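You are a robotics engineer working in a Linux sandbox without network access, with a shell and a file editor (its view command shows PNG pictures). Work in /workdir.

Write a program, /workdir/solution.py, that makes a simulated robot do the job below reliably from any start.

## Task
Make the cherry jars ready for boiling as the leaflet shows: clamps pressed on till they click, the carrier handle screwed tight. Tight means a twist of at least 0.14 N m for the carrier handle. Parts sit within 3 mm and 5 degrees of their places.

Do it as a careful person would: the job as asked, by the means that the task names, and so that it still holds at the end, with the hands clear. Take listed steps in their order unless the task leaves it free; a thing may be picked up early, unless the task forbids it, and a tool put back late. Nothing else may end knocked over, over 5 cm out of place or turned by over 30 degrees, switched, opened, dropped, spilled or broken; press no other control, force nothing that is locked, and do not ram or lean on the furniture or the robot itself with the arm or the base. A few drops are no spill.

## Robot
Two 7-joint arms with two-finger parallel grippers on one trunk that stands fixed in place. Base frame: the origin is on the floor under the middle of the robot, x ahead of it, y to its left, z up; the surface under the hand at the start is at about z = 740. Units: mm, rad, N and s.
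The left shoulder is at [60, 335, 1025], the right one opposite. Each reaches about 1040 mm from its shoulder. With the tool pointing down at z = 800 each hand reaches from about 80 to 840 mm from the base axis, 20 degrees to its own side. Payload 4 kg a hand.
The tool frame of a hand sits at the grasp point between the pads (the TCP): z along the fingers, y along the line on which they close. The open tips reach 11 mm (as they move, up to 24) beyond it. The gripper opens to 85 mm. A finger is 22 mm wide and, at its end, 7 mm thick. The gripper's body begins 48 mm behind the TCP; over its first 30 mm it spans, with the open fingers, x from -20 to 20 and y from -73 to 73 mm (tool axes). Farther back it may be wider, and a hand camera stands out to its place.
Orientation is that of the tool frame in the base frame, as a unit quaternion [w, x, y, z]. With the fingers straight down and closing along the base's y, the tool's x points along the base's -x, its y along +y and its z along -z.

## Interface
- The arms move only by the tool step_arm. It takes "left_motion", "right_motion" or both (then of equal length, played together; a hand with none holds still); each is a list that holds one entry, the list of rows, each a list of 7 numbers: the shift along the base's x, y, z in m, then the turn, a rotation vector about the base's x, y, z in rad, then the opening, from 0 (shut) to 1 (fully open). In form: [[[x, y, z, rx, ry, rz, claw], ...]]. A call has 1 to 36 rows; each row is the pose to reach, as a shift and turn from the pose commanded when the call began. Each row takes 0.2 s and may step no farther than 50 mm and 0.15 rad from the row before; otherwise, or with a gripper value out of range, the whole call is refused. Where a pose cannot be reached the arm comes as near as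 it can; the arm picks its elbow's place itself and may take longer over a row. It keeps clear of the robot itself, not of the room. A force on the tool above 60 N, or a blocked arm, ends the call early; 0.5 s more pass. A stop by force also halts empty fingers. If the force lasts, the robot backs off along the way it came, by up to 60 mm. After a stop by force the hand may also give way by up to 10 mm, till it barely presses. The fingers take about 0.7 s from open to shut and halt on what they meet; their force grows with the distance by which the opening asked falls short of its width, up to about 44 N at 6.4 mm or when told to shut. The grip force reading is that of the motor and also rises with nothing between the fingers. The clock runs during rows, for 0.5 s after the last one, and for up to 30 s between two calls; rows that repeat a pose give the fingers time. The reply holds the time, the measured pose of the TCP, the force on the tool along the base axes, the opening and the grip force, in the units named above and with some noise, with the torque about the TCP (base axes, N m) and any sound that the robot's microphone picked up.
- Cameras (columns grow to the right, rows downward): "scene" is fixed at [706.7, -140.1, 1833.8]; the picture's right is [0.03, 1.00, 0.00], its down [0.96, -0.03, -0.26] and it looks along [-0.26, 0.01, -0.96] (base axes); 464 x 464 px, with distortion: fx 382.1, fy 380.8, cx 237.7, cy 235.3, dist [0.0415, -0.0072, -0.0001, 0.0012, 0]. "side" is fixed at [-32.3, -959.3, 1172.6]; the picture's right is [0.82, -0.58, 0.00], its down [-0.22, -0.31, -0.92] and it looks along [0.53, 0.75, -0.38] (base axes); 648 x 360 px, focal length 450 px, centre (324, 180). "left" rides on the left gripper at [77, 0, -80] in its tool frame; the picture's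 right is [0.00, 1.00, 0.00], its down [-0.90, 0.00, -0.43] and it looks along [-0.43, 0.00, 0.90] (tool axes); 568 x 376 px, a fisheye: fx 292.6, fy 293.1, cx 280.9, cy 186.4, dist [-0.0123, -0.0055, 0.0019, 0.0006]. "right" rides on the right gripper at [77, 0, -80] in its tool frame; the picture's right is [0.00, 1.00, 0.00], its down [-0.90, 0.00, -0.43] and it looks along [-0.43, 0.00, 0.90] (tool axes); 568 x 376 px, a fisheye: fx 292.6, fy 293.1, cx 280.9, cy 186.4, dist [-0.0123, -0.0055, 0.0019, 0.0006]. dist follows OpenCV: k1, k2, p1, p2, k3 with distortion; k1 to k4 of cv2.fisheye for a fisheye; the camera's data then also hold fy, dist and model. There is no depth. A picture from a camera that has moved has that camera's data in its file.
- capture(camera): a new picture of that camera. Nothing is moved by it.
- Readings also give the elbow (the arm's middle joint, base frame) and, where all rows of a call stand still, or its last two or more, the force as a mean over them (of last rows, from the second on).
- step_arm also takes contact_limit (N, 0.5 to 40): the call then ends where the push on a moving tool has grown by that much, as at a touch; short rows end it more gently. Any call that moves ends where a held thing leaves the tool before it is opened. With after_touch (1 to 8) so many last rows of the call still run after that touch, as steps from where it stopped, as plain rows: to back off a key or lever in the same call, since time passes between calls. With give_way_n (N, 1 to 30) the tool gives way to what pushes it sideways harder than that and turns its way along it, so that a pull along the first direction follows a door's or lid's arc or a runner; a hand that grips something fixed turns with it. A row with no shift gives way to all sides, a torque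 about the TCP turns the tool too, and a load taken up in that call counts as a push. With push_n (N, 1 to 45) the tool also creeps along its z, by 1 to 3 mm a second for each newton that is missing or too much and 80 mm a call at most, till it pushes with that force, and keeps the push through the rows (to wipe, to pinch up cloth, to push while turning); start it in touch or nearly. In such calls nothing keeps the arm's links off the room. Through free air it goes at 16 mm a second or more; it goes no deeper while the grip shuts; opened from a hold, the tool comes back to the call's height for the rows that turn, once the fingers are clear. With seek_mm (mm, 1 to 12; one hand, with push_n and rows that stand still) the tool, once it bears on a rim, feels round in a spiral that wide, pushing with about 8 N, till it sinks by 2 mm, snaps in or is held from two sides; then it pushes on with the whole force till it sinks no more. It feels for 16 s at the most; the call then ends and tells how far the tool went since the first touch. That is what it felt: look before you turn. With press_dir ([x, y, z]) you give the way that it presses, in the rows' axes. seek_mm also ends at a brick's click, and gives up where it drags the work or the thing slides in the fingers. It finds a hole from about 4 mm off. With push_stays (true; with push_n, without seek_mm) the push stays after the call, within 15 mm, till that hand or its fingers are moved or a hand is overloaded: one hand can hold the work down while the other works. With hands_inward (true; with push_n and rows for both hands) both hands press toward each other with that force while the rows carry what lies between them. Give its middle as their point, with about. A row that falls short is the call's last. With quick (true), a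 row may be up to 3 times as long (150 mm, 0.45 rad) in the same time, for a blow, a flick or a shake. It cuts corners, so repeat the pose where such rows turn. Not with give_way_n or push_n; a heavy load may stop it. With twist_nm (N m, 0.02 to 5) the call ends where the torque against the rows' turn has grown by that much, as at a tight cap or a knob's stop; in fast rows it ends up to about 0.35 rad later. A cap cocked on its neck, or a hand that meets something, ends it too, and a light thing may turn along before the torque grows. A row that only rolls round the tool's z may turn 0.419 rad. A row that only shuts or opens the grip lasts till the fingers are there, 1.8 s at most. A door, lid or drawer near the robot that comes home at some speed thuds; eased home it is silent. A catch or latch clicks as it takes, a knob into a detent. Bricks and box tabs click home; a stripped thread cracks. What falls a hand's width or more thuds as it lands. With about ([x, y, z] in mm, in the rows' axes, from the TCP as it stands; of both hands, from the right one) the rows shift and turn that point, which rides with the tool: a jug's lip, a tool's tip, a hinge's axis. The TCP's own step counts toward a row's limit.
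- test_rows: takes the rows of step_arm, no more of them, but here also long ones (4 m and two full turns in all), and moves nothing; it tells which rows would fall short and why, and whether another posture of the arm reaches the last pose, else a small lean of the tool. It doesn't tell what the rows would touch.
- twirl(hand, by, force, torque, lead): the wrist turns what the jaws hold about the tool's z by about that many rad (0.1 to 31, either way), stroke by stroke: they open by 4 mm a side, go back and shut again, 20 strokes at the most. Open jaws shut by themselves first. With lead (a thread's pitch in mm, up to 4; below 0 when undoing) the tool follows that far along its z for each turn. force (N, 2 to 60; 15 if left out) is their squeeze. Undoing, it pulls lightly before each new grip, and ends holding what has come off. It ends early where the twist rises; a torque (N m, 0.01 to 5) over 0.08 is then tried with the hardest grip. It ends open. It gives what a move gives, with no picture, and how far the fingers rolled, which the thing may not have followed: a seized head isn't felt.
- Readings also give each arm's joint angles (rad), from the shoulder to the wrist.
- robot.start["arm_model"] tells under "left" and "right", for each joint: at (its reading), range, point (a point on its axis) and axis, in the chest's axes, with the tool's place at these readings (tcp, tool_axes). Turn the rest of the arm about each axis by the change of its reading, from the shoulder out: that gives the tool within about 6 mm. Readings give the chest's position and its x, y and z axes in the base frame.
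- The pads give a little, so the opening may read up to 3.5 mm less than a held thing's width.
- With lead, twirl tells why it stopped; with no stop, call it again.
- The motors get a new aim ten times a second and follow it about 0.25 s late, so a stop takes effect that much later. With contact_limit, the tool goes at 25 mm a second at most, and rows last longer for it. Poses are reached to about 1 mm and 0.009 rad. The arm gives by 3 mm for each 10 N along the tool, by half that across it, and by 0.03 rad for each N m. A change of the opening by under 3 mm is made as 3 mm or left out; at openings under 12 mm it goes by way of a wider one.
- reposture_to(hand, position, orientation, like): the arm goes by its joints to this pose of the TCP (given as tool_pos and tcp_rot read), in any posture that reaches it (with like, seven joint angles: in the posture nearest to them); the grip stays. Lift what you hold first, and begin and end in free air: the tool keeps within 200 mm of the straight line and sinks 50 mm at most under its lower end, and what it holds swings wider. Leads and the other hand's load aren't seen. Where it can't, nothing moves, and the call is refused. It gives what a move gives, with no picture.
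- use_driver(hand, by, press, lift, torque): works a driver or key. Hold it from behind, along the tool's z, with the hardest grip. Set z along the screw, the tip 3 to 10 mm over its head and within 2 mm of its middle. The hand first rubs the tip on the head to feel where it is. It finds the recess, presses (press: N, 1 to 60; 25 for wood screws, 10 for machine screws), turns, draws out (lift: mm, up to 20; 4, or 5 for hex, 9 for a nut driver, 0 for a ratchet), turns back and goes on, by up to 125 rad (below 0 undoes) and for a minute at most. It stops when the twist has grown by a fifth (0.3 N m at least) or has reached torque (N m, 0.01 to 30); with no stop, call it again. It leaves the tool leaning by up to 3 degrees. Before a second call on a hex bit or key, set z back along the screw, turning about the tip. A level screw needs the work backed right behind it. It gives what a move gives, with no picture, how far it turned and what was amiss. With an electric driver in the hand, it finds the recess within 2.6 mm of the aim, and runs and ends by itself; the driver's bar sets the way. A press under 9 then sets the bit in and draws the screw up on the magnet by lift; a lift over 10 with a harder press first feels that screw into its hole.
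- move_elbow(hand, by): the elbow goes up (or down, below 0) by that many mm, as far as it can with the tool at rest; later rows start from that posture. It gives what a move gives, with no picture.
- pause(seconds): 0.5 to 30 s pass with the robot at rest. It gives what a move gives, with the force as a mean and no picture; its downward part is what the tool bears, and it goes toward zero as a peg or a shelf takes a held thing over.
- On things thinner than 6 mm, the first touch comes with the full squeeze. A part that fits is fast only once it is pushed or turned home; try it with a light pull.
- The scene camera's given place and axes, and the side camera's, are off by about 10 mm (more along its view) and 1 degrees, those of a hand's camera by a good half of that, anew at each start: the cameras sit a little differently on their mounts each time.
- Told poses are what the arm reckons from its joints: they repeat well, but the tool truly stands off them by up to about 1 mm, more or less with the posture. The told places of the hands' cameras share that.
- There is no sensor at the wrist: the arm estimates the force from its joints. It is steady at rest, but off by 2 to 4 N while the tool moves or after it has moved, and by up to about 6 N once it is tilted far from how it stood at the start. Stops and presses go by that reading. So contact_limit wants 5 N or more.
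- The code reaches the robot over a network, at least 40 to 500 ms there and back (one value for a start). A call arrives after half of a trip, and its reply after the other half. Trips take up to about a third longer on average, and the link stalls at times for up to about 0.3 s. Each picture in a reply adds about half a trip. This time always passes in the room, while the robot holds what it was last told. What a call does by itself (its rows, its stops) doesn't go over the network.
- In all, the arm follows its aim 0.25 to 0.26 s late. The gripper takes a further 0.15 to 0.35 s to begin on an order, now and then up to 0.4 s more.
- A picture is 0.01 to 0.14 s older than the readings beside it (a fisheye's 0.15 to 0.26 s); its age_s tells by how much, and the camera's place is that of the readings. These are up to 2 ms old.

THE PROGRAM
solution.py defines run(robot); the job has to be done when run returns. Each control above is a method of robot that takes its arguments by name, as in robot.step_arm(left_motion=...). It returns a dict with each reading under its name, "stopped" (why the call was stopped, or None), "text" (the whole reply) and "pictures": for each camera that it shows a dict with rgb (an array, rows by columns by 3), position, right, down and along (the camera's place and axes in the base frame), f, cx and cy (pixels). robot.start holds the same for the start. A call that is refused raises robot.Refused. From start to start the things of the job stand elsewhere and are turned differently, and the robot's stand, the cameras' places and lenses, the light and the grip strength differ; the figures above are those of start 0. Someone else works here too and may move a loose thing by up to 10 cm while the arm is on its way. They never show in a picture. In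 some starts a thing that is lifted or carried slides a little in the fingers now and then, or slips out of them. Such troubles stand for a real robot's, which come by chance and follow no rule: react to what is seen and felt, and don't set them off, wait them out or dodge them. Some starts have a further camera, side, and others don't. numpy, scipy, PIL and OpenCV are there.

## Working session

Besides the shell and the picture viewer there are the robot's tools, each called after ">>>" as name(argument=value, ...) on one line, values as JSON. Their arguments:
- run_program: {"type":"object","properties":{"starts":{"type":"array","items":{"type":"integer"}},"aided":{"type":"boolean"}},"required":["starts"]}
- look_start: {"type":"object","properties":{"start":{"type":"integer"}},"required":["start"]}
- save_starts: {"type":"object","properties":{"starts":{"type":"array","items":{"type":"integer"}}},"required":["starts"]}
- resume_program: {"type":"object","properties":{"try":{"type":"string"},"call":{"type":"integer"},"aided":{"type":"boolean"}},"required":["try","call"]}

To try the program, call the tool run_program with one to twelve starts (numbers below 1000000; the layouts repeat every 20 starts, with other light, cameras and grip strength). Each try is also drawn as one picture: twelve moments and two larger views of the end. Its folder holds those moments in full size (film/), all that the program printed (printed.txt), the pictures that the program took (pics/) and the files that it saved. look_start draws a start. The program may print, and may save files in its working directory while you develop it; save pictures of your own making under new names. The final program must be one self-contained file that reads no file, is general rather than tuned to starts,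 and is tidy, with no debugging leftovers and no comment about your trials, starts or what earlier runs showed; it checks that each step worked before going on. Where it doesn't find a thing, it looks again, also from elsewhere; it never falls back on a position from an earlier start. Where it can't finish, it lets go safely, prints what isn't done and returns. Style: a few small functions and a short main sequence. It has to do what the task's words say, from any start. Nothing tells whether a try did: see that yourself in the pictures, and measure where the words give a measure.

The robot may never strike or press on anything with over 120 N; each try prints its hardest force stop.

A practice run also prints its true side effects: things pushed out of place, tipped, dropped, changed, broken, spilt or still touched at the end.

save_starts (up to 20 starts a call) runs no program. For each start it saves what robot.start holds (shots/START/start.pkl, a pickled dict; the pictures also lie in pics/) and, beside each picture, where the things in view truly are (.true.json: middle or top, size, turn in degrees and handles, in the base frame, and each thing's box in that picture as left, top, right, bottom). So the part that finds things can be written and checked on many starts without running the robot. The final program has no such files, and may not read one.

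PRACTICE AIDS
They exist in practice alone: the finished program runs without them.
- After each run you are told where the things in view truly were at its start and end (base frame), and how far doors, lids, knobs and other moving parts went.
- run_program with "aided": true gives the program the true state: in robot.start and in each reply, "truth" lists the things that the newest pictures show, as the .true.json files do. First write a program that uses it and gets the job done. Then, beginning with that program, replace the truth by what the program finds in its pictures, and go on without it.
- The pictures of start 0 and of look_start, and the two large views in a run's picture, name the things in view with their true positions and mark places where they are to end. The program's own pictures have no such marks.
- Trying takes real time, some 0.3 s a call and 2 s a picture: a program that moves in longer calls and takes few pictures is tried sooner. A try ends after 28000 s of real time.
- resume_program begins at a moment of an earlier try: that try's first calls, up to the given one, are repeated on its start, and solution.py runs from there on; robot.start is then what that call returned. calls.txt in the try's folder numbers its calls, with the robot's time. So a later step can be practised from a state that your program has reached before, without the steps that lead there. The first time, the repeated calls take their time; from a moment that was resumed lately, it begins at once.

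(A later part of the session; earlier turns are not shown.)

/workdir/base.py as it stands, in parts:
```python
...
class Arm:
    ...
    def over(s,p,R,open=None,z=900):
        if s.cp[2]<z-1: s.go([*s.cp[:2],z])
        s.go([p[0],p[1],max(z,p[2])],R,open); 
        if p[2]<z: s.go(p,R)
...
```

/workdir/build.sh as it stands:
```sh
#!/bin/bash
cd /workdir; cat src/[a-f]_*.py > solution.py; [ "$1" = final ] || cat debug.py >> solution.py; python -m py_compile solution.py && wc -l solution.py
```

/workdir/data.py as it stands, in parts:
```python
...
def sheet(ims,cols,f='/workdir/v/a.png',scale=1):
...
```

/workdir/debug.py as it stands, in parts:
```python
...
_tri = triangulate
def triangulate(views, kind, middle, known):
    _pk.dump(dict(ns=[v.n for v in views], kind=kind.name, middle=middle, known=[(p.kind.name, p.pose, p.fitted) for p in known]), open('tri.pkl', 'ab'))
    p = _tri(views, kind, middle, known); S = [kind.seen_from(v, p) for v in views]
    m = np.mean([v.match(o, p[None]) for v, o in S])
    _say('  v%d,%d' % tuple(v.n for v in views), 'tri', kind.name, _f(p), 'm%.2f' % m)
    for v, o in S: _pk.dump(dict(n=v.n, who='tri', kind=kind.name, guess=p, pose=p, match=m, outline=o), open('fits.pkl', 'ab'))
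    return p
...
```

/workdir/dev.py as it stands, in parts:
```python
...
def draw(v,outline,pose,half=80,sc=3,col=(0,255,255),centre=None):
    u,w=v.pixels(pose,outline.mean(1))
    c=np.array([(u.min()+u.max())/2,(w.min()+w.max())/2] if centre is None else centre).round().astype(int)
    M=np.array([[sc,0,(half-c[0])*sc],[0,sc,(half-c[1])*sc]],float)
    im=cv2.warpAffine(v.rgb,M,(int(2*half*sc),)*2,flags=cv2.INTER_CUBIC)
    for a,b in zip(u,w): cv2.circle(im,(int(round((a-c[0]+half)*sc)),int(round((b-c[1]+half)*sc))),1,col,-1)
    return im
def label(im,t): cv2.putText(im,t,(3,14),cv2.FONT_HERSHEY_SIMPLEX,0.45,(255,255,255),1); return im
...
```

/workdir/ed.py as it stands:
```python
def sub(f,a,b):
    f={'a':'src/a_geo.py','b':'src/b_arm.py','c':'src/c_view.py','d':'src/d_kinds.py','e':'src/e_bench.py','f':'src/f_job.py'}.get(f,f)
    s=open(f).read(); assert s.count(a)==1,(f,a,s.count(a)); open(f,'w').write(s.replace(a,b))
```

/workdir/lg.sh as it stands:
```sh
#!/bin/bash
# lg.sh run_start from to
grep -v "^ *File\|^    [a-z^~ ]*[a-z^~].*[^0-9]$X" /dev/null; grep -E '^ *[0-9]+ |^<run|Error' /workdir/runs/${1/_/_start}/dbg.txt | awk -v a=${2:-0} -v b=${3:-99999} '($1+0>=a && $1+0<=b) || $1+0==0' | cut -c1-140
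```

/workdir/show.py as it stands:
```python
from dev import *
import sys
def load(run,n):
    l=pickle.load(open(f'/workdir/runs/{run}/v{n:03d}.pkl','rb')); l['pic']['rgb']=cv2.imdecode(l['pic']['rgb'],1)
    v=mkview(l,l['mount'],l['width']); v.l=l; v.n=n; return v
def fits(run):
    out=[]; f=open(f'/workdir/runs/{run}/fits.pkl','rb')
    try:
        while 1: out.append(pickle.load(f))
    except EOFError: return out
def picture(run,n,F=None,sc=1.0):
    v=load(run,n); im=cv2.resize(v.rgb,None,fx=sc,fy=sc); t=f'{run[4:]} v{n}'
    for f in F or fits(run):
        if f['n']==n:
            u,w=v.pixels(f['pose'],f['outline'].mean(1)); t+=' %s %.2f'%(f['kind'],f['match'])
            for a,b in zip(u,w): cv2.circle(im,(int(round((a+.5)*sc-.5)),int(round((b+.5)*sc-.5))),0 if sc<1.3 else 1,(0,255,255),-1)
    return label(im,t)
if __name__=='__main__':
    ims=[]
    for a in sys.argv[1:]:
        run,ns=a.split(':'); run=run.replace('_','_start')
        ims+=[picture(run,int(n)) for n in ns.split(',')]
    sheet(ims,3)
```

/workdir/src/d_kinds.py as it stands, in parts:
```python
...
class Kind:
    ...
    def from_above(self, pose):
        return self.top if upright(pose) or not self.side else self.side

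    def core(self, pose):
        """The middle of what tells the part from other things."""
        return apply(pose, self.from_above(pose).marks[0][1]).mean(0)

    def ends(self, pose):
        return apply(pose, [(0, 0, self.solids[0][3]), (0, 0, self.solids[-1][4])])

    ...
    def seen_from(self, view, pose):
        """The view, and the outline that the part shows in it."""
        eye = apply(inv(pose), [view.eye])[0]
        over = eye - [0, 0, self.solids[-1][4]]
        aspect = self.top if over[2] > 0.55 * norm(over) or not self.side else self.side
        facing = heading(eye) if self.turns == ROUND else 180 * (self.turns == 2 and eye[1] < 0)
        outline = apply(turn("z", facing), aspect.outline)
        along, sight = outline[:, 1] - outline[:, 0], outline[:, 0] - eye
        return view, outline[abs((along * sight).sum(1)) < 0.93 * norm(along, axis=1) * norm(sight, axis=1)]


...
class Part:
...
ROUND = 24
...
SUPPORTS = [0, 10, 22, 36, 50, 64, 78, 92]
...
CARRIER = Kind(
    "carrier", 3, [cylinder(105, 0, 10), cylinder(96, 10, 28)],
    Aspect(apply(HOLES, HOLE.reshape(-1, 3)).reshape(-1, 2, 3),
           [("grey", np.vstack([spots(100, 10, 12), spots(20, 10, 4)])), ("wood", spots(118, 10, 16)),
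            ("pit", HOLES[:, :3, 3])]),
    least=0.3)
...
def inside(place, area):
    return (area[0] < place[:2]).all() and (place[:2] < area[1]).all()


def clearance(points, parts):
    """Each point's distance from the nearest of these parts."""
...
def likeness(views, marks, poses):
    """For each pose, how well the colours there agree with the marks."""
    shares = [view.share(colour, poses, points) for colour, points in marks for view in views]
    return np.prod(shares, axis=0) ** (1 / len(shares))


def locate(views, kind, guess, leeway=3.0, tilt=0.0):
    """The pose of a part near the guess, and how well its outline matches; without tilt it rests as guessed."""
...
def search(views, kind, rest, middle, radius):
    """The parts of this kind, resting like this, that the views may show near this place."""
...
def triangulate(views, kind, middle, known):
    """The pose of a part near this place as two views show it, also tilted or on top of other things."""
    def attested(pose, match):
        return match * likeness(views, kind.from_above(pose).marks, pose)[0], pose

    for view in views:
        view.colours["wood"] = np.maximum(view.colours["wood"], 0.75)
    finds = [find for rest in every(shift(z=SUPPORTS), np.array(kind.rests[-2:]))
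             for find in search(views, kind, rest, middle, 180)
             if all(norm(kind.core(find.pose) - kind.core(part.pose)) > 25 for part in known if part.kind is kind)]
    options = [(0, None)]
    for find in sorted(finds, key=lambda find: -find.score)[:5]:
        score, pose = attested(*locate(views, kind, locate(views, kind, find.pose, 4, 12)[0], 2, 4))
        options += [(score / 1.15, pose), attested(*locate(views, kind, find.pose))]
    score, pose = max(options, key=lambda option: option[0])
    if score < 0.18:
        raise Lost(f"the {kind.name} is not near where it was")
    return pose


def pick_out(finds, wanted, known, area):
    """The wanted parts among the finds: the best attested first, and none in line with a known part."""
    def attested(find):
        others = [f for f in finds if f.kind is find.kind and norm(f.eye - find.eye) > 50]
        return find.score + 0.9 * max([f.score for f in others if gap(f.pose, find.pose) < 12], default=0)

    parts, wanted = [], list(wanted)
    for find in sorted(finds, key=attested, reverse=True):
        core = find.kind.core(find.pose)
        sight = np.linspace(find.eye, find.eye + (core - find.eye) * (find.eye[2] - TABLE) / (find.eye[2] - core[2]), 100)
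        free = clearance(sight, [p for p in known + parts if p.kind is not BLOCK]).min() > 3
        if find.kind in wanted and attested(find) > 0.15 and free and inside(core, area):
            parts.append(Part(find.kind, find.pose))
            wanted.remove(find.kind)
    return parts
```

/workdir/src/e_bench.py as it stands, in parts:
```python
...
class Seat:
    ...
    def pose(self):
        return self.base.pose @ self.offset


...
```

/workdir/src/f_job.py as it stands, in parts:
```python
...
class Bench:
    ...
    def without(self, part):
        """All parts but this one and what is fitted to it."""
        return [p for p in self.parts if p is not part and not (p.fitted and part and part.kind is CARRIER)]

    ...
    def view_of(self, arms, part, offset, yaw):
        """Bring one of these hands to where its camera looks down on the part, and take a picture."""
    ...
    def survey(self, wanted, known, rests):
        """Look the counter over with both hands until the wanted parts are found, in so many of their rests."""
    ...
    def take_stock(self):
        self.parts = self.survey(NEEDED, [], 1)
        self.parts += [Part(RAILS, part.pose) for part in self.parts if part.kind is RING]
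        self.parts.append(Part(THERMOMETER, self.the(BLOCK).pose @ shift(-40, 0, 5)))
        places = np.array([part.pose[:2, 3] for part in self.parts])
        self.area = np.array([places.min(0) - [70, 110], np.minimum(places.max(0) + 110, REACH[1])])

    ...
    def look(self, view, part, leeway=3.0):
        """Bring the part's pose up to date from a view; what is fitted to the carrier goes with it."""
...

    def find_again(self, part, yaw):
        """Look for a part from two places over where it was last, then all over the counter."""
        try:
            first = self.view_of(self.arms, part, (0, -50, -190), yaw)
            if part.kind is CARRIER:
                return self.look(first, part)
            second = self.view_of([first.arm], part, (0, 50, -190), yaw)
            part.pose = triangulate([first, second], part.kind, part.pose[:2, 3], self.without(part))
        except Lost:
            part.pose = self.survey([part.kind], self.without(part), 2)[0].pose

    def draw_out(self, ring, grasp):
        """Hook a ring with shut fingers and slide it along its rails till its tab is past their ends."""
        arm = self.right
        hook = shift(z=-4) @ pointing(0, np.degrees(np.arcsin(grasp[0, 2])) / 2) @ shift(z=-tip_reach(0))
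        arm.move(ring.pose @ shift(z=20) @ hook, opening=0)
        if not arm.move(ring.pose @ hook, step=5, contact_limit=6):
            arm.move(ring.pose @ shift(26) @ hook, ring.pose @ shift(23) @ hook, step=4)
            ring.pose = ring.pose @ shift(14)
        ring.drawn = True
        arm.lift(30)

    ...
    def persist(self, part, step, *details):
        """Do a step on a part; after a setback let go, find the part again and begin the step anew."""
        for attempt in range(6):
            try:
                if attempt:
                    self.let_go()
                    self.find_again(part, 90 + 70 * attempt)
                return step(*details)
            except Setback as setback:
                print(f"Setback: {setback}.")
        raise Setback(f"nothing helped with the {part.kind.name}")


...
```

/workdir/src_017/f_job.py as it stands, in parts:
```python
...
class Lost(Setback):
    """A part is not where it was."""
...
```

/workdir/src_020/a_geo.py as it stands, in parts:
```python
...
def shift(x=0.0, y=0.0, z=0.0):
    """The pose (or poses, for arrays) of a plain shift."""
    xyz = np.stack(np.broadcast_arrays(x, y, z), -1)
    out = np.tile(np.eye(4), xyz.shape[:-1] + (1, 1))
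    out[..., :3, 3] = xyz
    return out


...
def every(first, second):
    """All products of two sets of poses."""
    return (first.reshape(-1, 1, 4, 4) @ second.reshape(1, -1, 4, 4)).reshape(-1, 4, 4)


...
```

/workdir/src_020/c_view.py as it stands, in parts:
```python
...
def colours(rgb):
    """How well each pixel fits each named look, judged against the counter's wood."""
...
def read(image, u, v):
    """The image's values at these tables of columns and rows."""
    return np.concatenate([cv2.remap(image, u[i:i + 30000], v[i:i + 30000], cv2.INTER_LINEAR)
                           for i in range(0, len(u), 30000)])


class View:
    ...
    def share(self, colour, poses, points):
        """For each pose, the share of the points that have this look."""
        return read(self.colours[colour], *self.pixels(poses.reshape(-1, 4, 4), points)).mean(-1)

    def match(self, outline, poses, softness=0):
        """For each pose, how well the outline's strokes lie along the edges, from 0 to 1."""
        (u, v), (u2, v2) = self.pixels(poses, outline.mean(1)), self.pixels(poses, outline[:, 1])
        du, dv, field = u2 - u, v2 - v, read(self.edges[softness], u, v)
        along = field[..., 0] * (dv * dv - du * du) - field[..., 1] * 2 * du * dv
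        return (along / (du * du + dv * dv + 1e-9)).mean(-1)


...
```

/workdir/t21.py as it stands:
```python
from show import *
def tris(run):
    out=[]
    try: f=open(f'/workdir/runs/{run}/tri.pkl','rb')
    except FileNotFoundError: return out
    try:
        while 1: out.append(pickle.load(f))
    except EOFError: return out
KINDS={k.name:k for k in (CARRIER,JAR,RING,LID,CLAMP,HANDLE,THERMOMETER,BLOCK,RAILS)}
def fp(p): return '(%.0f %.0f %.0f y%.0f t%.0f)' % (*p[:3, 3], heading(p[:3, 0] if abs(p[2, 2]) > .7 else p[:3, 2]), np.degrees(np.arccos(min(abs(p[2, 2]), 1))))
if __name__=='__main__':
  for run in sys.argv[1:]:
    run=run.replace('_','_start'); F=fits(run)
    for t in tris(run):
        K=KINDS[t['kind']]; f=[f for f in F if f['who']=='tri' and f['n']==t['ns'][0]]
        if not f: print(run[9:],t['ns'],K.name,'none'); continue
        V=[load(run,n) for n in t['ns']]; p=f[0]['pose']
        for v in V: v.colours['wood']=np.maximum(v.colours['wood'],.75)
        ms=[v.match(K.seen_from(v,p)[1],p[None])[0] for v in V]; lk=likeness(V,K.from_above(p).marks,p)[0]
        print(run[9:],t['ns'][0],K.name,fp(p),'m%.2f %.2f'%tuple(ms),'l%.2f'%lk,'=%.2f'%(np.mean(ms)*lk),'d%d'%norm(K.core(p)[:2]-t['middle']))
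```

View /workdir/v/a.png

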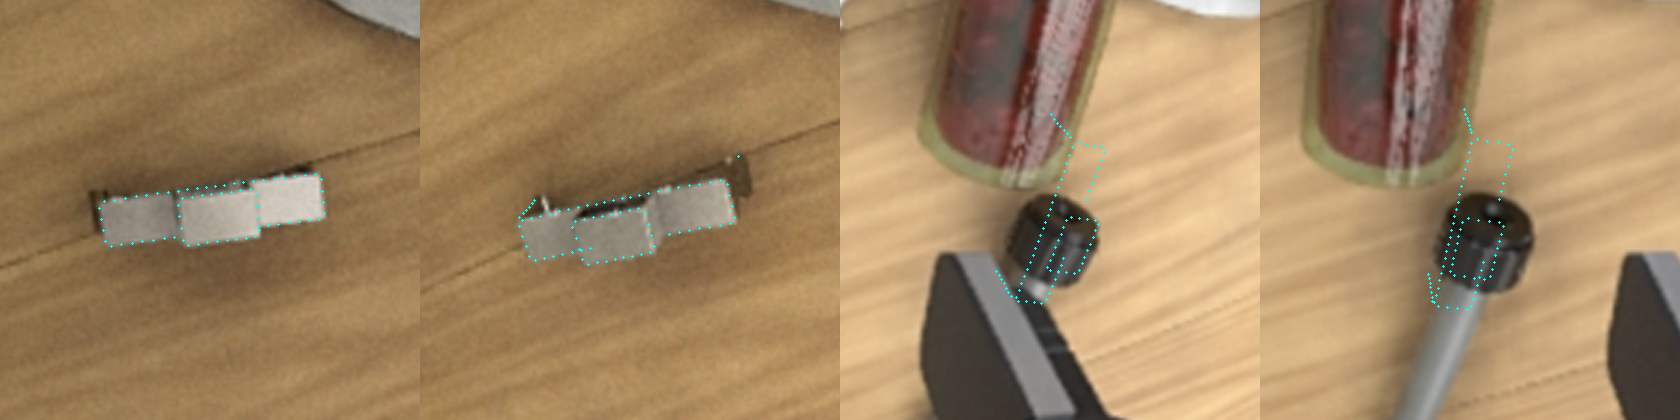

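```bash
cd /workdir && python - <<'E'
from ed import sub
sub('d','def triangulate(views, kind, middle, known):','def triangulate(views, kind, middle, known, area):')
sub('d','''    finds = [find for rest in every(shift(z=SUPPORTS), np.array(kind.rests[-2:]))
             for find in search(views, kind, rest, middle, 180)
             if all(norm(kind.core(find.pose) - kind.core(part.pose)) > 25 for part in known if part.kind is kind)]
''','''    fellows = [kind.core(part.pose) for part in known if part.kind is kind]
    finds = [find for rest in every(shift(z=SUPPORTS), np.array(kind.rests))
             for find in search(views, kind, rest, middle, 180)
             if inside(find.pose[:3, 3], area) and all(norm(kind.core(find.pose) - core) > 25 for core in fellows)]
''')
sub('d','if score < 0.18:','if score < 0.28:')
sub('f','part.pose[:2, 3], self.without(part))\n        except','part.pose[:2, 3], self.without(part), self.area)\n        except')
sub('f','places.min(0) - [70, 110]','places.min(0) - [50, 110]')
sub('debug.py','def triangulate(views, kind, middle, known):','def triangulate(views, kind, middle, known, area):')
sub('debug.py','_tri(views, kind, middle, known)','_tri(views, kind, middle, known, area)')
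E
cat > t23.py <<'E'
from t21 import *
import time
want=sys.argv[1].split(',')
for run in sys.argv[2:]:
    run=run.replace('_','_start'); F=fits(run)
    for t in tris(run):
        K=KINDS[t['kind']]; f=[f for f in F if f['who']=='tri' and f['n']==t['ns'][0]]
        if K.name not in want: continue
        V=[load(run,n) for n in t['ns']]; t0=time.time()
        try:
            p=triangulate(V,K,t['middle'],[Part(KINDS[k],q,fi) for k,q,fi in t['known']],np.array([(215,-800),(890,450)]))
            s=fp(p)+' %.2f'%(np.mean([v.match(K.seen_from(v,p)[1],p[None])[0] for v in V])*likeness(V,K.from_above(p).marks,p)[0])
        except Lost: s='lost'; p=None
        if not(f and p is not None and norm(p[:3,3]-f[0]['pose'][:3,3])<3): print(run[9:],t['ns'][0],K.name,fp(f[0]['pose']) if f else None,'->',s,'%.0fs'%(time.time()-t0))
E
export OMP_NUM_THREADS=1; python t23.py clamp,jar 020_1 020_3 020_5 > o1 2>&1 & python t23.py clamp,jar 020_9 020_11 020_12 020_13 020_16 > o2 2>&1; wait; cat o1 o2
```

```text
1 17 jar None -> lost 7s
1 19 jar (506 -81 784 y-54 t67) -> lost 6s
3 17 jar (589 -299 767 y-145 t88) -> lost 5s
3 20 jar (584 -310 767 y-148 t84) -> lost 5s
3 22 jar (570 -310 767 y-145 t88) -> lost 5s
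3 61 clamp (178 -41 736 y97 t42) -> (378 -156 740 y79 t0) 0.59 6s
3 81 clamp (45 -333 790 y53 t0) -> (275 -315 755 y82 t88) 0.38 5s
3 83 clamp (78 -377 762 y60 t0) -> lost 5s
3 89 clamp (276 -325 742 y81 t89) -> (411 -249 734 y47 t29) 0.46 3s
3 109 clamp (189 -264 832 y13 t0) -> (277 -325 743 y81 t89) 0.46 3s
3 111 clamp (90 -355 790 y63 t0) -> (277 -323 747 y82 t90) 0.51 4s
5 17 jar (486 -147 777 y-138 t88) -> lost 5s
5 20 jar (421 -231 767 y-46 t88) -> lost 5s
5 23 jar (406 -234 767 y-38 t88) -> lost 6s
5 71 clamp (478 -13 747 y-176 t90) -> (499 -120 749 y19 t34) 0.49 3s
12 71 clamp (586 -311 742 y66 t16) -> (632 -154 740 y123 t0) 0.62 4s
12 75 clamp (422 -450 778 y-75 t58) -> (459 -192 736 y149 t13) 0.54 4s
12 78 clamp (588 -324 739 y61 t24) -> (583 -321 748 y49 t37) 0.55 3s
```

```bash
cd /workdir && cat > t24.py <<'E'
from t21 import *
ims=[]
for a in sys.argv[1:]:
    run,n=a.split(':'); run=run.replace('_','_start')
    t=[t for t in tris(run) if t['ns'][0]==int(n)][0]; K=KINDS[t['kind']]; V=[load(run,n) for n in t['ns']]
    try: p=triangulate(V,K,t['middle'],[Part(KINDS[k],q,fi) for k,q,fi in t['known']],np.array([(215,-800),(890,450)]))
    except Lost: print(a,'lost'); continue
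    print(a,fp(p),[round(float(v.match(K.seen_from(v,p)[1],p[None])[0]),2) for v in V],[[round(float(v.share(c,p,q)[0]),2) for c,q in K.from_above(p).marks] for v in V])
    for v in V: ims.append(label(draw(v,K.seen_from(v,p)[1],p,70,2.5),a))
sheet(ims,4)
E
python t24.py 020_3:89 020_5:71 020_12:75 020_12:78
```

```text
020_3:89 (411 -249 734 y47 t29) [0.32, 0.65] [[1.0, 0.88, 1.0], [1.0, 0.88, 1.0]]
020_5:71 (499 -120 749 y19 t34) [0.37, 0.67] [[1.0, 0.81, 1.0], [1.0, 0.88, 1.0]]
020_12:75 (459 -192 736 y149 t13) [0.53, 0.55] [[1.0, 1.0, 1.0], [1.0, 1.0, 1.0]]
020_12:78 (583 -321 748 y49 t37) [0.74, 0.4] [[1.0, 0.88, 1.0], [1.0, 0.88, 1.0]]
```

View /workdir/v/a.png

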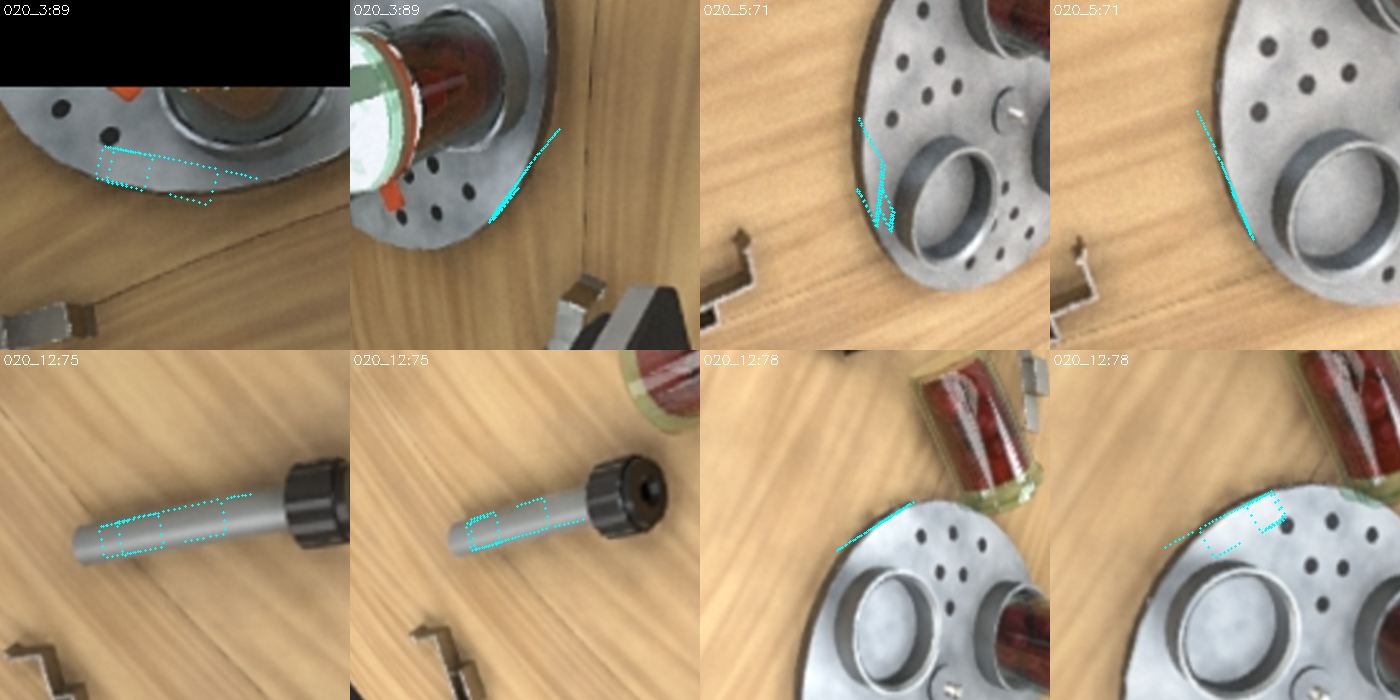

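```bash
cd /workdir && python - <<'E'
from ed import sub
sub('d','''        aspect = self.top if over[2] > 0.55 * norm(over) or not self.side else self.side
''','''        aside = norm(over[:2]) if self.turns == ROUND else abs(over[1])
        aspect = self.top if over[2] > 0.66 * aside or not self.side else self.side
''')
s=open('src/d_kinds.py').read()
a=s.index('def triangulate('); b=s.index('def pick_out(')
s=s[:a]+'''def triangulate(views, kind, middle, known, area):
    """The pose of a part near this place as two views show it, also where other parts prop it up."""
    for view in views:
        view.colours["wood"] = np.maximum(view.colours["wood"], 0.75)
    fellows = [kind.core(part.pose) for part in known if part.kind is kind]
    finds = [(find, support) for support in SUPPORTS for rest in kind.rests
             for find in search(views, kind, shift(z=support) @ rest, middle, 180)
             if inside(find.pose[:3, 3], area) and all(norm(kind.core(find.pose) - core) > 25 for core in fellows)]
    options = []
    for find, support in sorted(finds, key=lambda pair: -pair[0].score)[:6]:
        tilted = locate(views, kind, locate(views, kind, find.pose, 4, 12)[0], 2, 4)
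        for (pose, match), propped in ((locate(views, kind, find.pose), support > 0), (tilted, True)):
            score = match * likeness(views, kind.from_above(pose).marks, pose)[0]
            room = clearance(np.linspace(*kind.ends(pose), 5), known).min()
            if score > 0.27 and (room < 35 or not propped):
                options.append((score * (0.85 if pose is tilted[0] else 1) * (0.85 if room < 8 else 1), pose))
    if not options:
        raise Lost(f"the {kind.name} is not near where it was")
    return max(options, key=lambda option: option[0])[1]


'''+s[b:]
open('src/d_kinds.py','w').write(s)
s=open('src/f_job.py').read()
a=s.index('    def find_again('); b=s.index('    def draw_out(')
s=s[:a]+'''    def inspect(self, part, lead, yaw):
        """Find the part from two places over the lead."""
        first = self.view_of(self.arms, lead, (0, -50, -190), yaw)
        if part.kind is CARRIER:
            return self.look(first, part)
        second = self.view_of([first.arm], lead, (0, 50, -190), yaw)
        part.pose = triangulate([first, second], part.kind, lead.pose[:2, 3], self.without(part), self.area)

    def find_again(self, part, attempt):
        """Look for a part where it was last; failing that, and at every third attempt, all over the counter."""
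        if attempt % 3:
            with suppress(Lost):
                return self.inspect(part, part, 90 + 70 * attempt)
        self.inspect(part, self.survey([part.kind], self.without(part), 2)[0], 90 + 70 * attempt)

'''+s[b:]
open('src/f_job.py','w').write(s)
sub('f','self.find_again(part, 90 + 70 * attempt)','self.find_again(part, attempt)')
sub('f','for attempt in range(6):','for attempt in range(8):')
E
export OMP_NUM_THREADS=1; K=clamp,jar,ring,lid,handle,thermometer; python t23.py $K 020_1 020_3 020_5 > o1 2>&1 & python t23.py $K 020_9 020_11 020_12 020_13 020_16 > o2 2>&1; wait; cat o1 o2; ./lg.sh 020_1 255 400 | grep -v "short" | cut -c1-120
```

```text
1 17 jar None -> lost 6s
1 19 jar (506 -81 784 y-54 t67) -> lost 6s
3 17 jar (589 -299 767 y-145 t88) -> lost 8s
3 20 jar (584 -310 767 y-148 t84) -> lost 8s
3 22 jar (570 -310 767 y-145 t88) -> lost 8s
3 61 clamp (178 -41 736 y97 t42) -> (378 -156 740 y79 t0) 0.59 7s
3 81 clamp (45 -333 790 y53 t0) -> (275 -315 755 y82 t88) 0.38 6s
3 83 clamp (78 -377 762 y60 t0) -> lost 7s
3 89 clamp (276 -325 742 y81 t89) -> (277 -325 747 y81 t90) 0.36 6s
3 109 clamp (189 -264 832 y13 t0) -> (278 -321 747 y82 t90) 0.33 6s
3 111 clamp (90 -355 790 y63 t0) -> (277 -323 747 y82 t90) 0.51 7s
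3 119 handle (172 -145 738 y88 t87) -> lost 8s
5 17 jar (486 -147 777 y-138 t88) -> lost 8s
5 20 jar (421 -231 767 y-46 t88) -> lost 7s
5 23 jar (406 -234 767 y-38 t88) -> lost 6s
5 104 handle (631 -264 817 y78 t60) -> lost 4s
11 90 handle None -> lost 6s
11 92 handle None -> lost 6s
11 94 handle (810 -150 821 y-98 t81) -> lost 4s
12 71 clamp (586 -311 742 y66 t16) -> (632 -154 740 y123 t0) 0.62 6s
12 75 clamp (422 -450 778 y-75 t58) -> (478 -198 740 y148 t0) 0.46 6s
12 78 clamp (588 -324 739 y61 t24) -> (583 -321 747 y48 t37) 0.40 6s
13 27 jar (388 -138 771 y162 t88) -> (391 -139 767 y163 t88) 0.30 7s
16 93 thermometer (523 -234 785 y46 t90) -> lost 4s
16 95 thermometer (559 -248 749 y152 t90) -> (563 -254 777 y74 t78) 0.34 4s
   0 survey   
 256   v29 carry jar (491.1 -235.3 815.3 y-145 t0) m0.33 d [-0.1  0.2 -0.6] [0.  0.  0.3]
 258   v30 look carrier (466.9 -178.1 740.0 y-159 t0) m0.03 d [-1.4 -2.   0. ] [0.  0.  0.7]
 258   v30 look carrier (422.0 -107.6 740.0 y-167 t0) m0.82 d [0. 0. 0.] [ 0.  0. -0.]
 264    ! right (437.1 -169.8 825.6 y28 t0) w59.1 [ 0.  2. -2.] row 11 (right hand): touch
 264   -> None (437.1 -169.8 825.6 y28 t0) w59.1
 267   v31 look carrier (421.2 -107.7 740.0 y-167 t0) m0.76 d [-0.8 -0.1  0. ] [ 0.   0.  -0.1]
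 267   v31 check jar (436.2 -170.2 750.0 y-167 t0) m0.43 d [-0.3  0.3  0. ] [0. 0. 0.]
 267 install jar(385.4 204.7 740.0 y0 t0) seat(467.9 -63.9 750.0 y-167 t0)
 267 take right jar(385.4 204.7 740.0 y-60 t0)  
 273   v32 look jar (384.9 209.0 740.0 y-60 t0) m0.45 d [-0.5  4.3  0. ] [ 0.  0. -0.]
 275   v33 look jar (385.0 209.2 740.0 y-60 t0) m0.53 d [0.1 0.2 0. ] [ 0.  0. -0.]
 280 SETBACK the fingers did not close on the jar
 280 let_go
 283 find_again jar(385.0 209.2 740.0 y-60 t0) 
 301   v34,35 tri jar (386.2 202.1 740.0 y8 t0) m0.50
 301 install jar(386.2 202.1 740.0 y8 t0) seat(467.9 -63.9 750.0 y-167 t0)
 301 take right jar(386.2 202.1 740.0 y-82 t0)  
 321   v36 look jar (387.4 204.0 740.0 y-82 t0) m0.44 d [1.1 1.9 0. ] [0. 0. 0.]
 323   v37 look jar (387.8 203.8 740.0 y-82 t0) m0.43 d [ 0.4 -0.2  0. ] [0. 0. 0.]
 329   -> True (388.2 197.8 794.9 y-82 t45) w55.2
 329 set_down right seat(467.9 -63.9 750.0 y-17 t0)
 334   v38 carry jar (472.1 -65.5 866.6 y-17 t2) m0.29 d [ 2.3  0.3 -0.5] [-0.1  0.1  0. ]
 336   v39 look carrier (420.7 -108.1 740.0 y-167 t0) m0.42 d [-0.5 -0.4  0. ] [0.  0.  0.2]
 341   -> None (472.1 -65.4 805.1 y-17 t45) w52.9
 344   v40 look carrier (419.7 -108.7 740.0 y-167 t0) m0.24 d [-1.  -0.6  0. ] [0. 0. 0.]
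 344   v40 check jar (463.0 -60.9 750.0 y-167 t0) m0.39 d [ 3.4 -4.2  0. ] [0. 0. 0.]
 344 SETBACK the jar does not sit in its place
 344 let_go
 348 find_again jar(463.0 -60.9 750.0 y-167 t0) 
 356   v41,42 tri jar (466.9 -64.0 750.0 y12 t0) m0.41
 356 install jar(466.9 -64.0 750.0 y12 t0) seat(467.3 -64.2 750.0 y-167 t0)
 366   v44 look carrier (421.3 -107.7 740.0 y-167 t0) m0.59 d [0.6 0.4 0. ] [ 0.   0.  -0.1]
 366   v44 check jar (466.7 -63.8 750.0 y-167 t0) m0.37 d [ 1.2 -0.4  0. ] [ 0.  0. -0.]
 366 install jar(572.5 239.0 740.0 y8 t0) seat(360.0 -89.2 750.0 y-167 t0)
 366 take right jar(572.5 239.0 740.0 y53 t0)  
 371   v45 look jar (573.4 241.0 740.0 y53 t0) m0.53 d [0.9 2.  0. ] [0. 0. 0.]
 373   v46 look jar (573.3 240.5 740.0 y53 t0) m0.52 d [-0.1 -0.5  0. ] [0. 0. 0.]
 379   -> True (573.7 240.8 814.9 y53 t15) w59.1
 379 set_down right seat(360.0 -89.2 750.0 y-47 t0)
 385   v47 carry jar (360.4 -89.3 868.9 y-47 t1) m0.43 d [ 0.1  0.1 -1. ] [0.  0.2 0.5]
 387   v48 look carrier (421.1 -108.2 740.0 y-167 t0) m0.76 d [-0.2 -0.5  0. ] [0. 0. 0.]
 392   -> None (360.3 -90.0 824.6 y-46 t15) w59.1
 396   v49 look carrier (421.2 -107.9 740.0 y-167 t0) m0.81 d [0.  0.3 0. ] [0. 0. 0.]
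 396   v49 check jar (359.7 -89.8 750.0 y-167 t0) m0.49 d [0.3 0.2 0. ] [ 0.  0. -0.]
 396 install ring(350.1 -406.4 762.0 y170 t0) seat(436.3 -170.4 826.0 y-77 t0)
 396 take right ring(350.1 -406.4 762.0 y170 t0)  
```

```bash
cd /workdir && awk '$1>=266 && $1<=284' runs/020_start1/joints.txt | cut -c1-130; ./lg.sh 020_1 262 284; python show.py 020_1:32,33,34
```

```text
 267 right (437.0 -170.1 875.9 y28 t0) [ 21.  26.  -3. 108.   2.  46.   4.] w76.4 [ 0.  2. -1.]
 271 right (389.2 199.1 887.6 y-60 t45) [ 35.  48.  -5.  82. -52.  56. -66.] w71.5 [1. 2. 0.]
 273 right (387.8 199.3 843.5 y-60 t45) [ 34.  52.  -7.  83. -53.  52. -61.] w71.5 [ 1.  0. -1.]
 275 right (388.0 203.2 825.8 y-60 t45) [ 34.  54.  -7.  83. -54.  51. -60.] w71.5 [-1. -0. -1.]
 278 right (388.4 203.4 794.0 y-60 t45) [ 34.  58.  -8.  83. -55.  48. -57.] w71.5 [ 1.  0. -0.]
 280 right (387.9 203.5 793.9 y-60 t45) [ 34.  58.  -8.  83. -55.  48. -56.] w59.1 [-0.  0. -0.]
 282 right (388.4 203.4 794.0 y-60 t45) [ 34.  58.  -8.  83. -55.  48. -56.] w76.4 [ 0.  0. -0.]
 283 right (387.5 203.6 844.8 y-60 t45) [ 35.  52.  -6.  82. -54.  53. -61.] w76.4 [ 0.  0. -2.]
   0 survey   
 264    ! right (437.1 -169.8 825.6 y28 t0) w59.1 [ 0.  2. -2.] row 11 (right hand): touch
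 264   -> None (437.1 -169.8 825.6 y28 t0) w59.1
 267   v31 look carrier (421.2 -107.7 740.0 y-167 t0) m0.76 d [-0.8 -0.1  0. ] [ 0.   0.  -0.1]
 267   v31 check jar (436.2 -170.2 750.0 y-167 t0) m0.43 d [-0.3  0.3  0. ] [0. 0. 0.]
 267 install jar(385.4 204.7 740.0 y0 t0) seat(467.9 -63.9 750.0 y-167 t0)
 267 take right jar(385.4 204.7 740.0 y-60 t0)  
 273   v32 look jar (384.9 209.0 740.0 y-60 t0) m0.45 d [-0.5  4.3  0. ] [ 0.  0. -0.]
 275   v33 look jar (385.0 209.2 740.0 y-60 t0) m0.53 d [0.1 0.2 0. ] [ 0.  0. -0.]
 280 SETBACK the fingers did not close on the jar
 280 let_go
 283 find_again jar(385.0 209.2 740.0 y-60 t0) 
```

View /workdir/v/a.png

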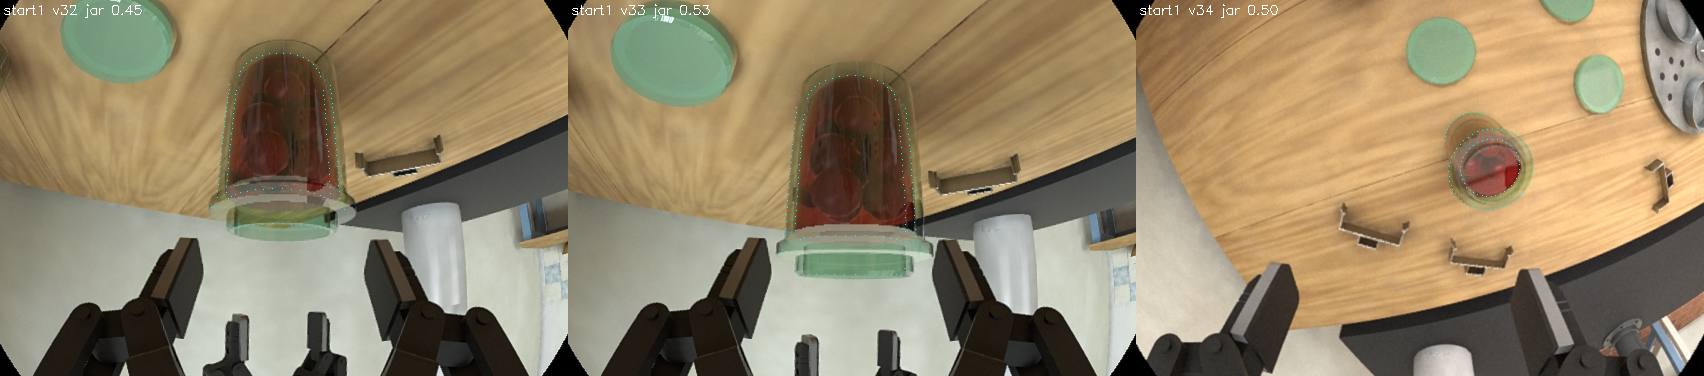

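```bash
cd /workdir && python - <<'E'
from ed import sub
sub('d','(-7.8, 0, 40, -45), (-11','(-7.8, 0, 33, -45), (-11')
E
./lg.sh 020_5 184 1300 | grep -v "look\|short\|take\|->\|unwind" | cut -c1-112 | grep -v "row.*touch"
```

```text
   0 survey   
 184 SETBACK the jar is not where it was
 184 GAVE UP jar
 184 let_go
 188 install jar(636.0 -28.4 740.0 y0 t0) seat(458.0 -275.8 750.0 y30 t0)
 205 set_down right seat(458.0 -275.8 750.0 y75 t0)
 212   v28 carry jar (458.2 -274.1 814.9 y75 t0) m0.26 d [-1.4 -0.3 -0. ] [-0.1  0.3 -0. ]
 221   v30 check jar (458.2 -276.9 750.0 y30 t0) m0.39 d [-0.2 -0.8  0. ] [0. 0. 0.]
 221 install jar(608.7 255.4 740.0 y8 t0) seat(554.0 -220.8 750.0 y30 t0)
 237 set_down right seat(554.0 -220.8 750.0 y90 t0)
 244   v33 carry jar (553.6 -220.9 868.3 y89 t0) m0.43 d [ 0.9 -0.1 -0.3] [-0.1 -0.2  0.5]
 254   v35 check jar (554.6 -220.8 750.0 y30 t0) m0.39 d [ 0.2 -1.2  0. ] [0. 0. 0.]
 254 install ring(404.8 -435.9 762.0 y161 t0) seat(458.0 -276.0 826.0 y-60 t0)
 263 draw_out ring(406.3 -438.8 762.0 y161 t0) 
 279 set_down right seat(458.0 -276.0 826.0 y-60 t0)
 287   v39 carry ring (457.9 -274.8 870.0 y-60 t1) m0.61 d [ 0.1  0.1 -1.6] [-0.1  0.8  0.3]
 295   v41 check ring (458.2 -276.4 826.9 y-60 t1) m0.75 d [-0.3  0.2  0.9] [-0.9 -0.3  0.1]
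 295 install ring(375.6 -521.3 762.0 y164 t0) seat(554.7 -221.5 826.0 y-60 t0)
 303 draw_out ring(377.1 -524.0 762.0 y161 t0) 
 320 set_down right seat(554.7 -221.5 826.0 y-60 t0)
 327   v45 carry ring (555.2 -221.6 888.1 y-60 t1) m0.61 d [-0.3  0.2 -1. ] [0.2 1.5 0.1]
 336   v47 check ring (555.2 -221.4 826.5 y-61 t0) m0.77 d [0.1 0.5 0.5] [-0.  -0.2 -0.7]
 336 install lid(320.6 -285.5 740.0 y12 t0) seat(458.2 -276.8 828.0 y30 t0)
 349 set_down right seat(458.2 -276.8 828.0 y135 t0)
 351    ! right (372.5 -283.8 891.0 y13 t12) w72.7 [-1.  0.  1.] None heard: thud
 351 DROP lid (346.0 -286.0 868.0 y-152 t0)
 351 SETBACK forced drop
 351 let_go
 354 find_again lid(368.5 -284.8 740.0 y-138 t0) 
 362   v50,51 tri lid (355.6 -299.0 740.0 y8 t0) m0.70
 362 install lid(355.6 -299.0 740.0 y8 t0) seat(458.2 -276.8 828.0 y30 t0)
 375 set_down right seat(458.2 -276.8 828.0 y135 t0)
 381   v54 carry lid (458.3 -275.9 868.7 y136 t1) m0.62 d [-0.4 -0.1 -0.5] [-0.  -1.1 -0.1]
 389   v56 check lid (458.5 -277.3 828.0 y30 t0) m0.65 d [ 0.  -0.7  0. ] [0. 0. 0.]
 389 install lid(317.2 -116.2 740.0 y4 t0) seat(554.9 -221.8 828.0 y30 t0)
 399 SETBACK the fingers met something on their way to the lid
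 399 let_go
 402 find_again lid(319.1 -122.2 740.0 y-146 t0) 
 409   v59,60 tri lid (318.9 -122.6 740.0 y12 t0) m0.74
 409 install lid(318.9 -122.6 740.0 y12 t0) seat(554.9 -221.8 828.0 y30 t0)
 422 set_down right seat(554.9 -221.8 828.0 y180 t0)
 427   v63 carry lid (555.6 -221.7 874.3 y180 t0) m0.55 d [ 0.3 -0.1 -0.7] [ 0.   0.4 -0.2]
 436   v65 check lid (553.6 -221.4 828.0 y30 t0) m0.58 d [-1.3  0.7  0. ] [ 0.  0. -0.]
 436 install clamp(545.8 126.1 747.0 y20 t90) seat(458.5 -276.4 818.0 y30 t0)
 458 set_down left seat(536.4 95.8 747.0 y-60 t90)
 465   v68 carry clamp (536.3 96.0 815.1 y-60 t90) m0.21 d [-0.9 -0.1 -0.2] [0.  0.1 0. ]
 493 set_down right seat(515.4 5.0 740.0 y180 t0)
 500 DROP clamp (565.1 57.7 822.8 y-128 t61)
 500 SETBACK forced drop
 500 let_go
 503 find_again clamp(564.1 44.9 747.0 y-60 t90) 
 522   v71,72 tri clamp (478.5 -13.2 747.0 y-176 t90) m0.42
 522 install clamp(478.5 -13.2 747.0 y-176 t90) seat(458.5 -276.4 818.0 y30 t0)
 544 set_down left seat(548.4 -65.0 740.0 y-30 t0)
 555   v75 carry clamp (549.1 -65.1 874.3 y-30 t0) m0.39 d [-0.3 -0.2 -0.2] [0.1 0.2 0. ]
 581 set_down right seat(458.5 -276.4 818.0 y30 t0)
 586   v78 carry clamp (459.0 -277.5 873.5 y30 t1) m0.42 d [-0.1 -0.2  0.8] [-0.1 -0.9 -0. ]
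 592 press_home
 599   v80 check clamp (457.0 -275.4 818.0 y30 t0) m0.44 d [-0.3  1.6  0. ] [0.  0.  0.1]
 599 install clamp(338.4 122.4 747.0 y18 t90) seat(554.5 -221.4 818.0 y30 t0)
 621 set_down left seat(556.5 -65.0 740.0 y120 t0)
 632   v83 carry clamp (556.8 -64.5 874.5 y120 t1) m0.36 d [-0.1 -0.  -0.8] [0.  1.2 0.1]
 688 SETBACK the clamp does not go into its place
 688 let_go
 688 set_down left seat(338.7 124.3 747.0 y19 t90)
 700   v84 carry clamp (338.5 124.5 872.8 y19 t89) m0.28 d [-0.5 -0.3  0.8] [0.2 0.8 0. ]
 708 find_again clamp(339.6 124.4 747.0 y19 t90) 
 718   v85,86 tri clamp (338.8 123.0 747.0 y19 t90) m0.42
 718 install clamp(338.8 123.0 747.0 y19 t90) seat(554.5 -221.4 818.0 y30 t0)
 738 set_down left seat(556.5 -65.0 740.0 y120 t0)
 746   v89 carry clamp (556.7 -65.2 873.4 y120 t0) m0.38 d [-0.3  0.3 -0.1] [-0.1  0.3 -0.2]
 786 set_down right seat(554.5 -221.4 818.0 y-150 t0)
 791   v92 carry clamp (554.9 -221.2 890.2 y-150 t1) m0.32 d [ 0.5 -0.2  0.1] [-0.1 -0.9 -0.1]
 798 press_home
 805   v94 check clamp (554.9 -221.5 818.0 y31 t0) m0.53 d [-0.1 -0.1  0. ] [0.  0.  0.7]
 805 install handle(613.0 -222.1 748.8 y50 t86) seat(490.1 -220.3 759.0 y30 t0)
 820 set_down right seat(687.4 -190.3 752.7 y120 t86)
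 823    ! right (653.6 -141.0 911.4 y99 t0) w32.0 [-0. -1.  2.] None heard: thud, thud
 823 DROP handle (648.2 -217.7 890.0 y85 t86)
 823 SETBACK forced drop
 823 let_go
 826 find_again handle(664.6 -210.4 748.8 y50 t86) 
 835   v97,98 tri handle (647.5 -279.5 748.8 y87 t86) m0.51
 835 install handle(647.5 -279.5 748.8 y87 t86) seat(490.1 -220.3 759.0 y30 t0)
 853 set_down right seat(490.1 -220.3 759.0 y-90 t0)
 858   v101 carry handle (491.2 -213.7 888.2 y-90 t2) m0.44 d [0.7 0.1 3.6] [-0.2  1.6 -0.1]
 912 SETBACK the handle does not go into its place
 912 let_go
 912 set_down right seat(648.9 -277.7 748.8 y88 t86)
 916   v103 carry handle (651.7 -278.7 884.2 y89 t85) m0.39 d [1.9 0.2 3.2] [-0.1  1.1 -0.2]
 926 find_again handle(646.5 -277.4 748.8 y88 t86) 
 933   v104,105 tri handle (630.7 -263.7 817.1 y78 t60) m0.63
 933 install handle(630.7 -263.7 817.1 y78 t60) seat(489.5 -220.2 759.0 y30 t0)
 948 set_down right seat(687.4 -190.3 752.7 y120 t86)
 952   v108 carry handle (687.6 -190.8 888.3 y120 t86) m0.44 d [-0.4 -0.   2.2] [ 0.1 -0.6 -0.2]
 975 set_down right seat(489.5 -220.2 759.0 y75 t0)
 987   v111 carry handle (488.9 -223.2 887.6 y75 t0) m0.59 d [0.3 0.  3.2] [ 0.  -0.6 -0. ]
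 993 screw_tight handle(490.3 -220.0 759.0 y75 t0)
1134    ! right (489.8 -220.1 888.6 y-101 t1) w50.4 [-1. -0.  2.] the twist at the wrist rose to the torque aske
1137   v114 check handle (490.6 -219.9 754.0 y30 t0) m0.65 d [0.2 0.2 0. ] [0. 0. 0.]
1137 install thermometer(567.6 -488.2 745.0 y64 t0) seat(490.5 -220.2 830.0 y30 t0)
1152 set_down right seat(490.5 -220.2 830.0 y-90 t0)
1156 DROP thermometer (558.6 -451.9 917.0 y93 t0)
1156 SETBACK forced drop
1156 let_go
1159 find_again thermometer(551.9 -433.3 745.0 y64 t0) 
1166   v117,118 tri thermometer (545.9 -447.4 749.0 y115 t90) m0.63
1166 install thermometer(545.9 -447.4 749.0 y115 t90) seat(490.5 -220.2 830.0 y30 t0)
1166 let_go
1172 find_again thermometer(545.9 -447.4 749.0 y115 t90) 
1180   v119,120 tri thermometer (545.3 -447.1 749.0 y115 t90) m0.61
1180 install thermometer(545.3 -447.1 749.0 y115 t90) seat(490.5 -220.2 830.0 y30 t0)
1180 let_go
1184 find_again thermometer(545.3 -447.1 749.0 y115 t90) 
1192   v121,122 tri thermometer (547.7 -446.5 749.0 y117 t90) m0.61
1192 install thermometer(547.7 -446.5 749.0 y117 t90) seat(490.5 -220.2 830.0 y30 t0)
1192 GAVE UP thermometer
1192 let_go
1196 cpu 78.889348878
```

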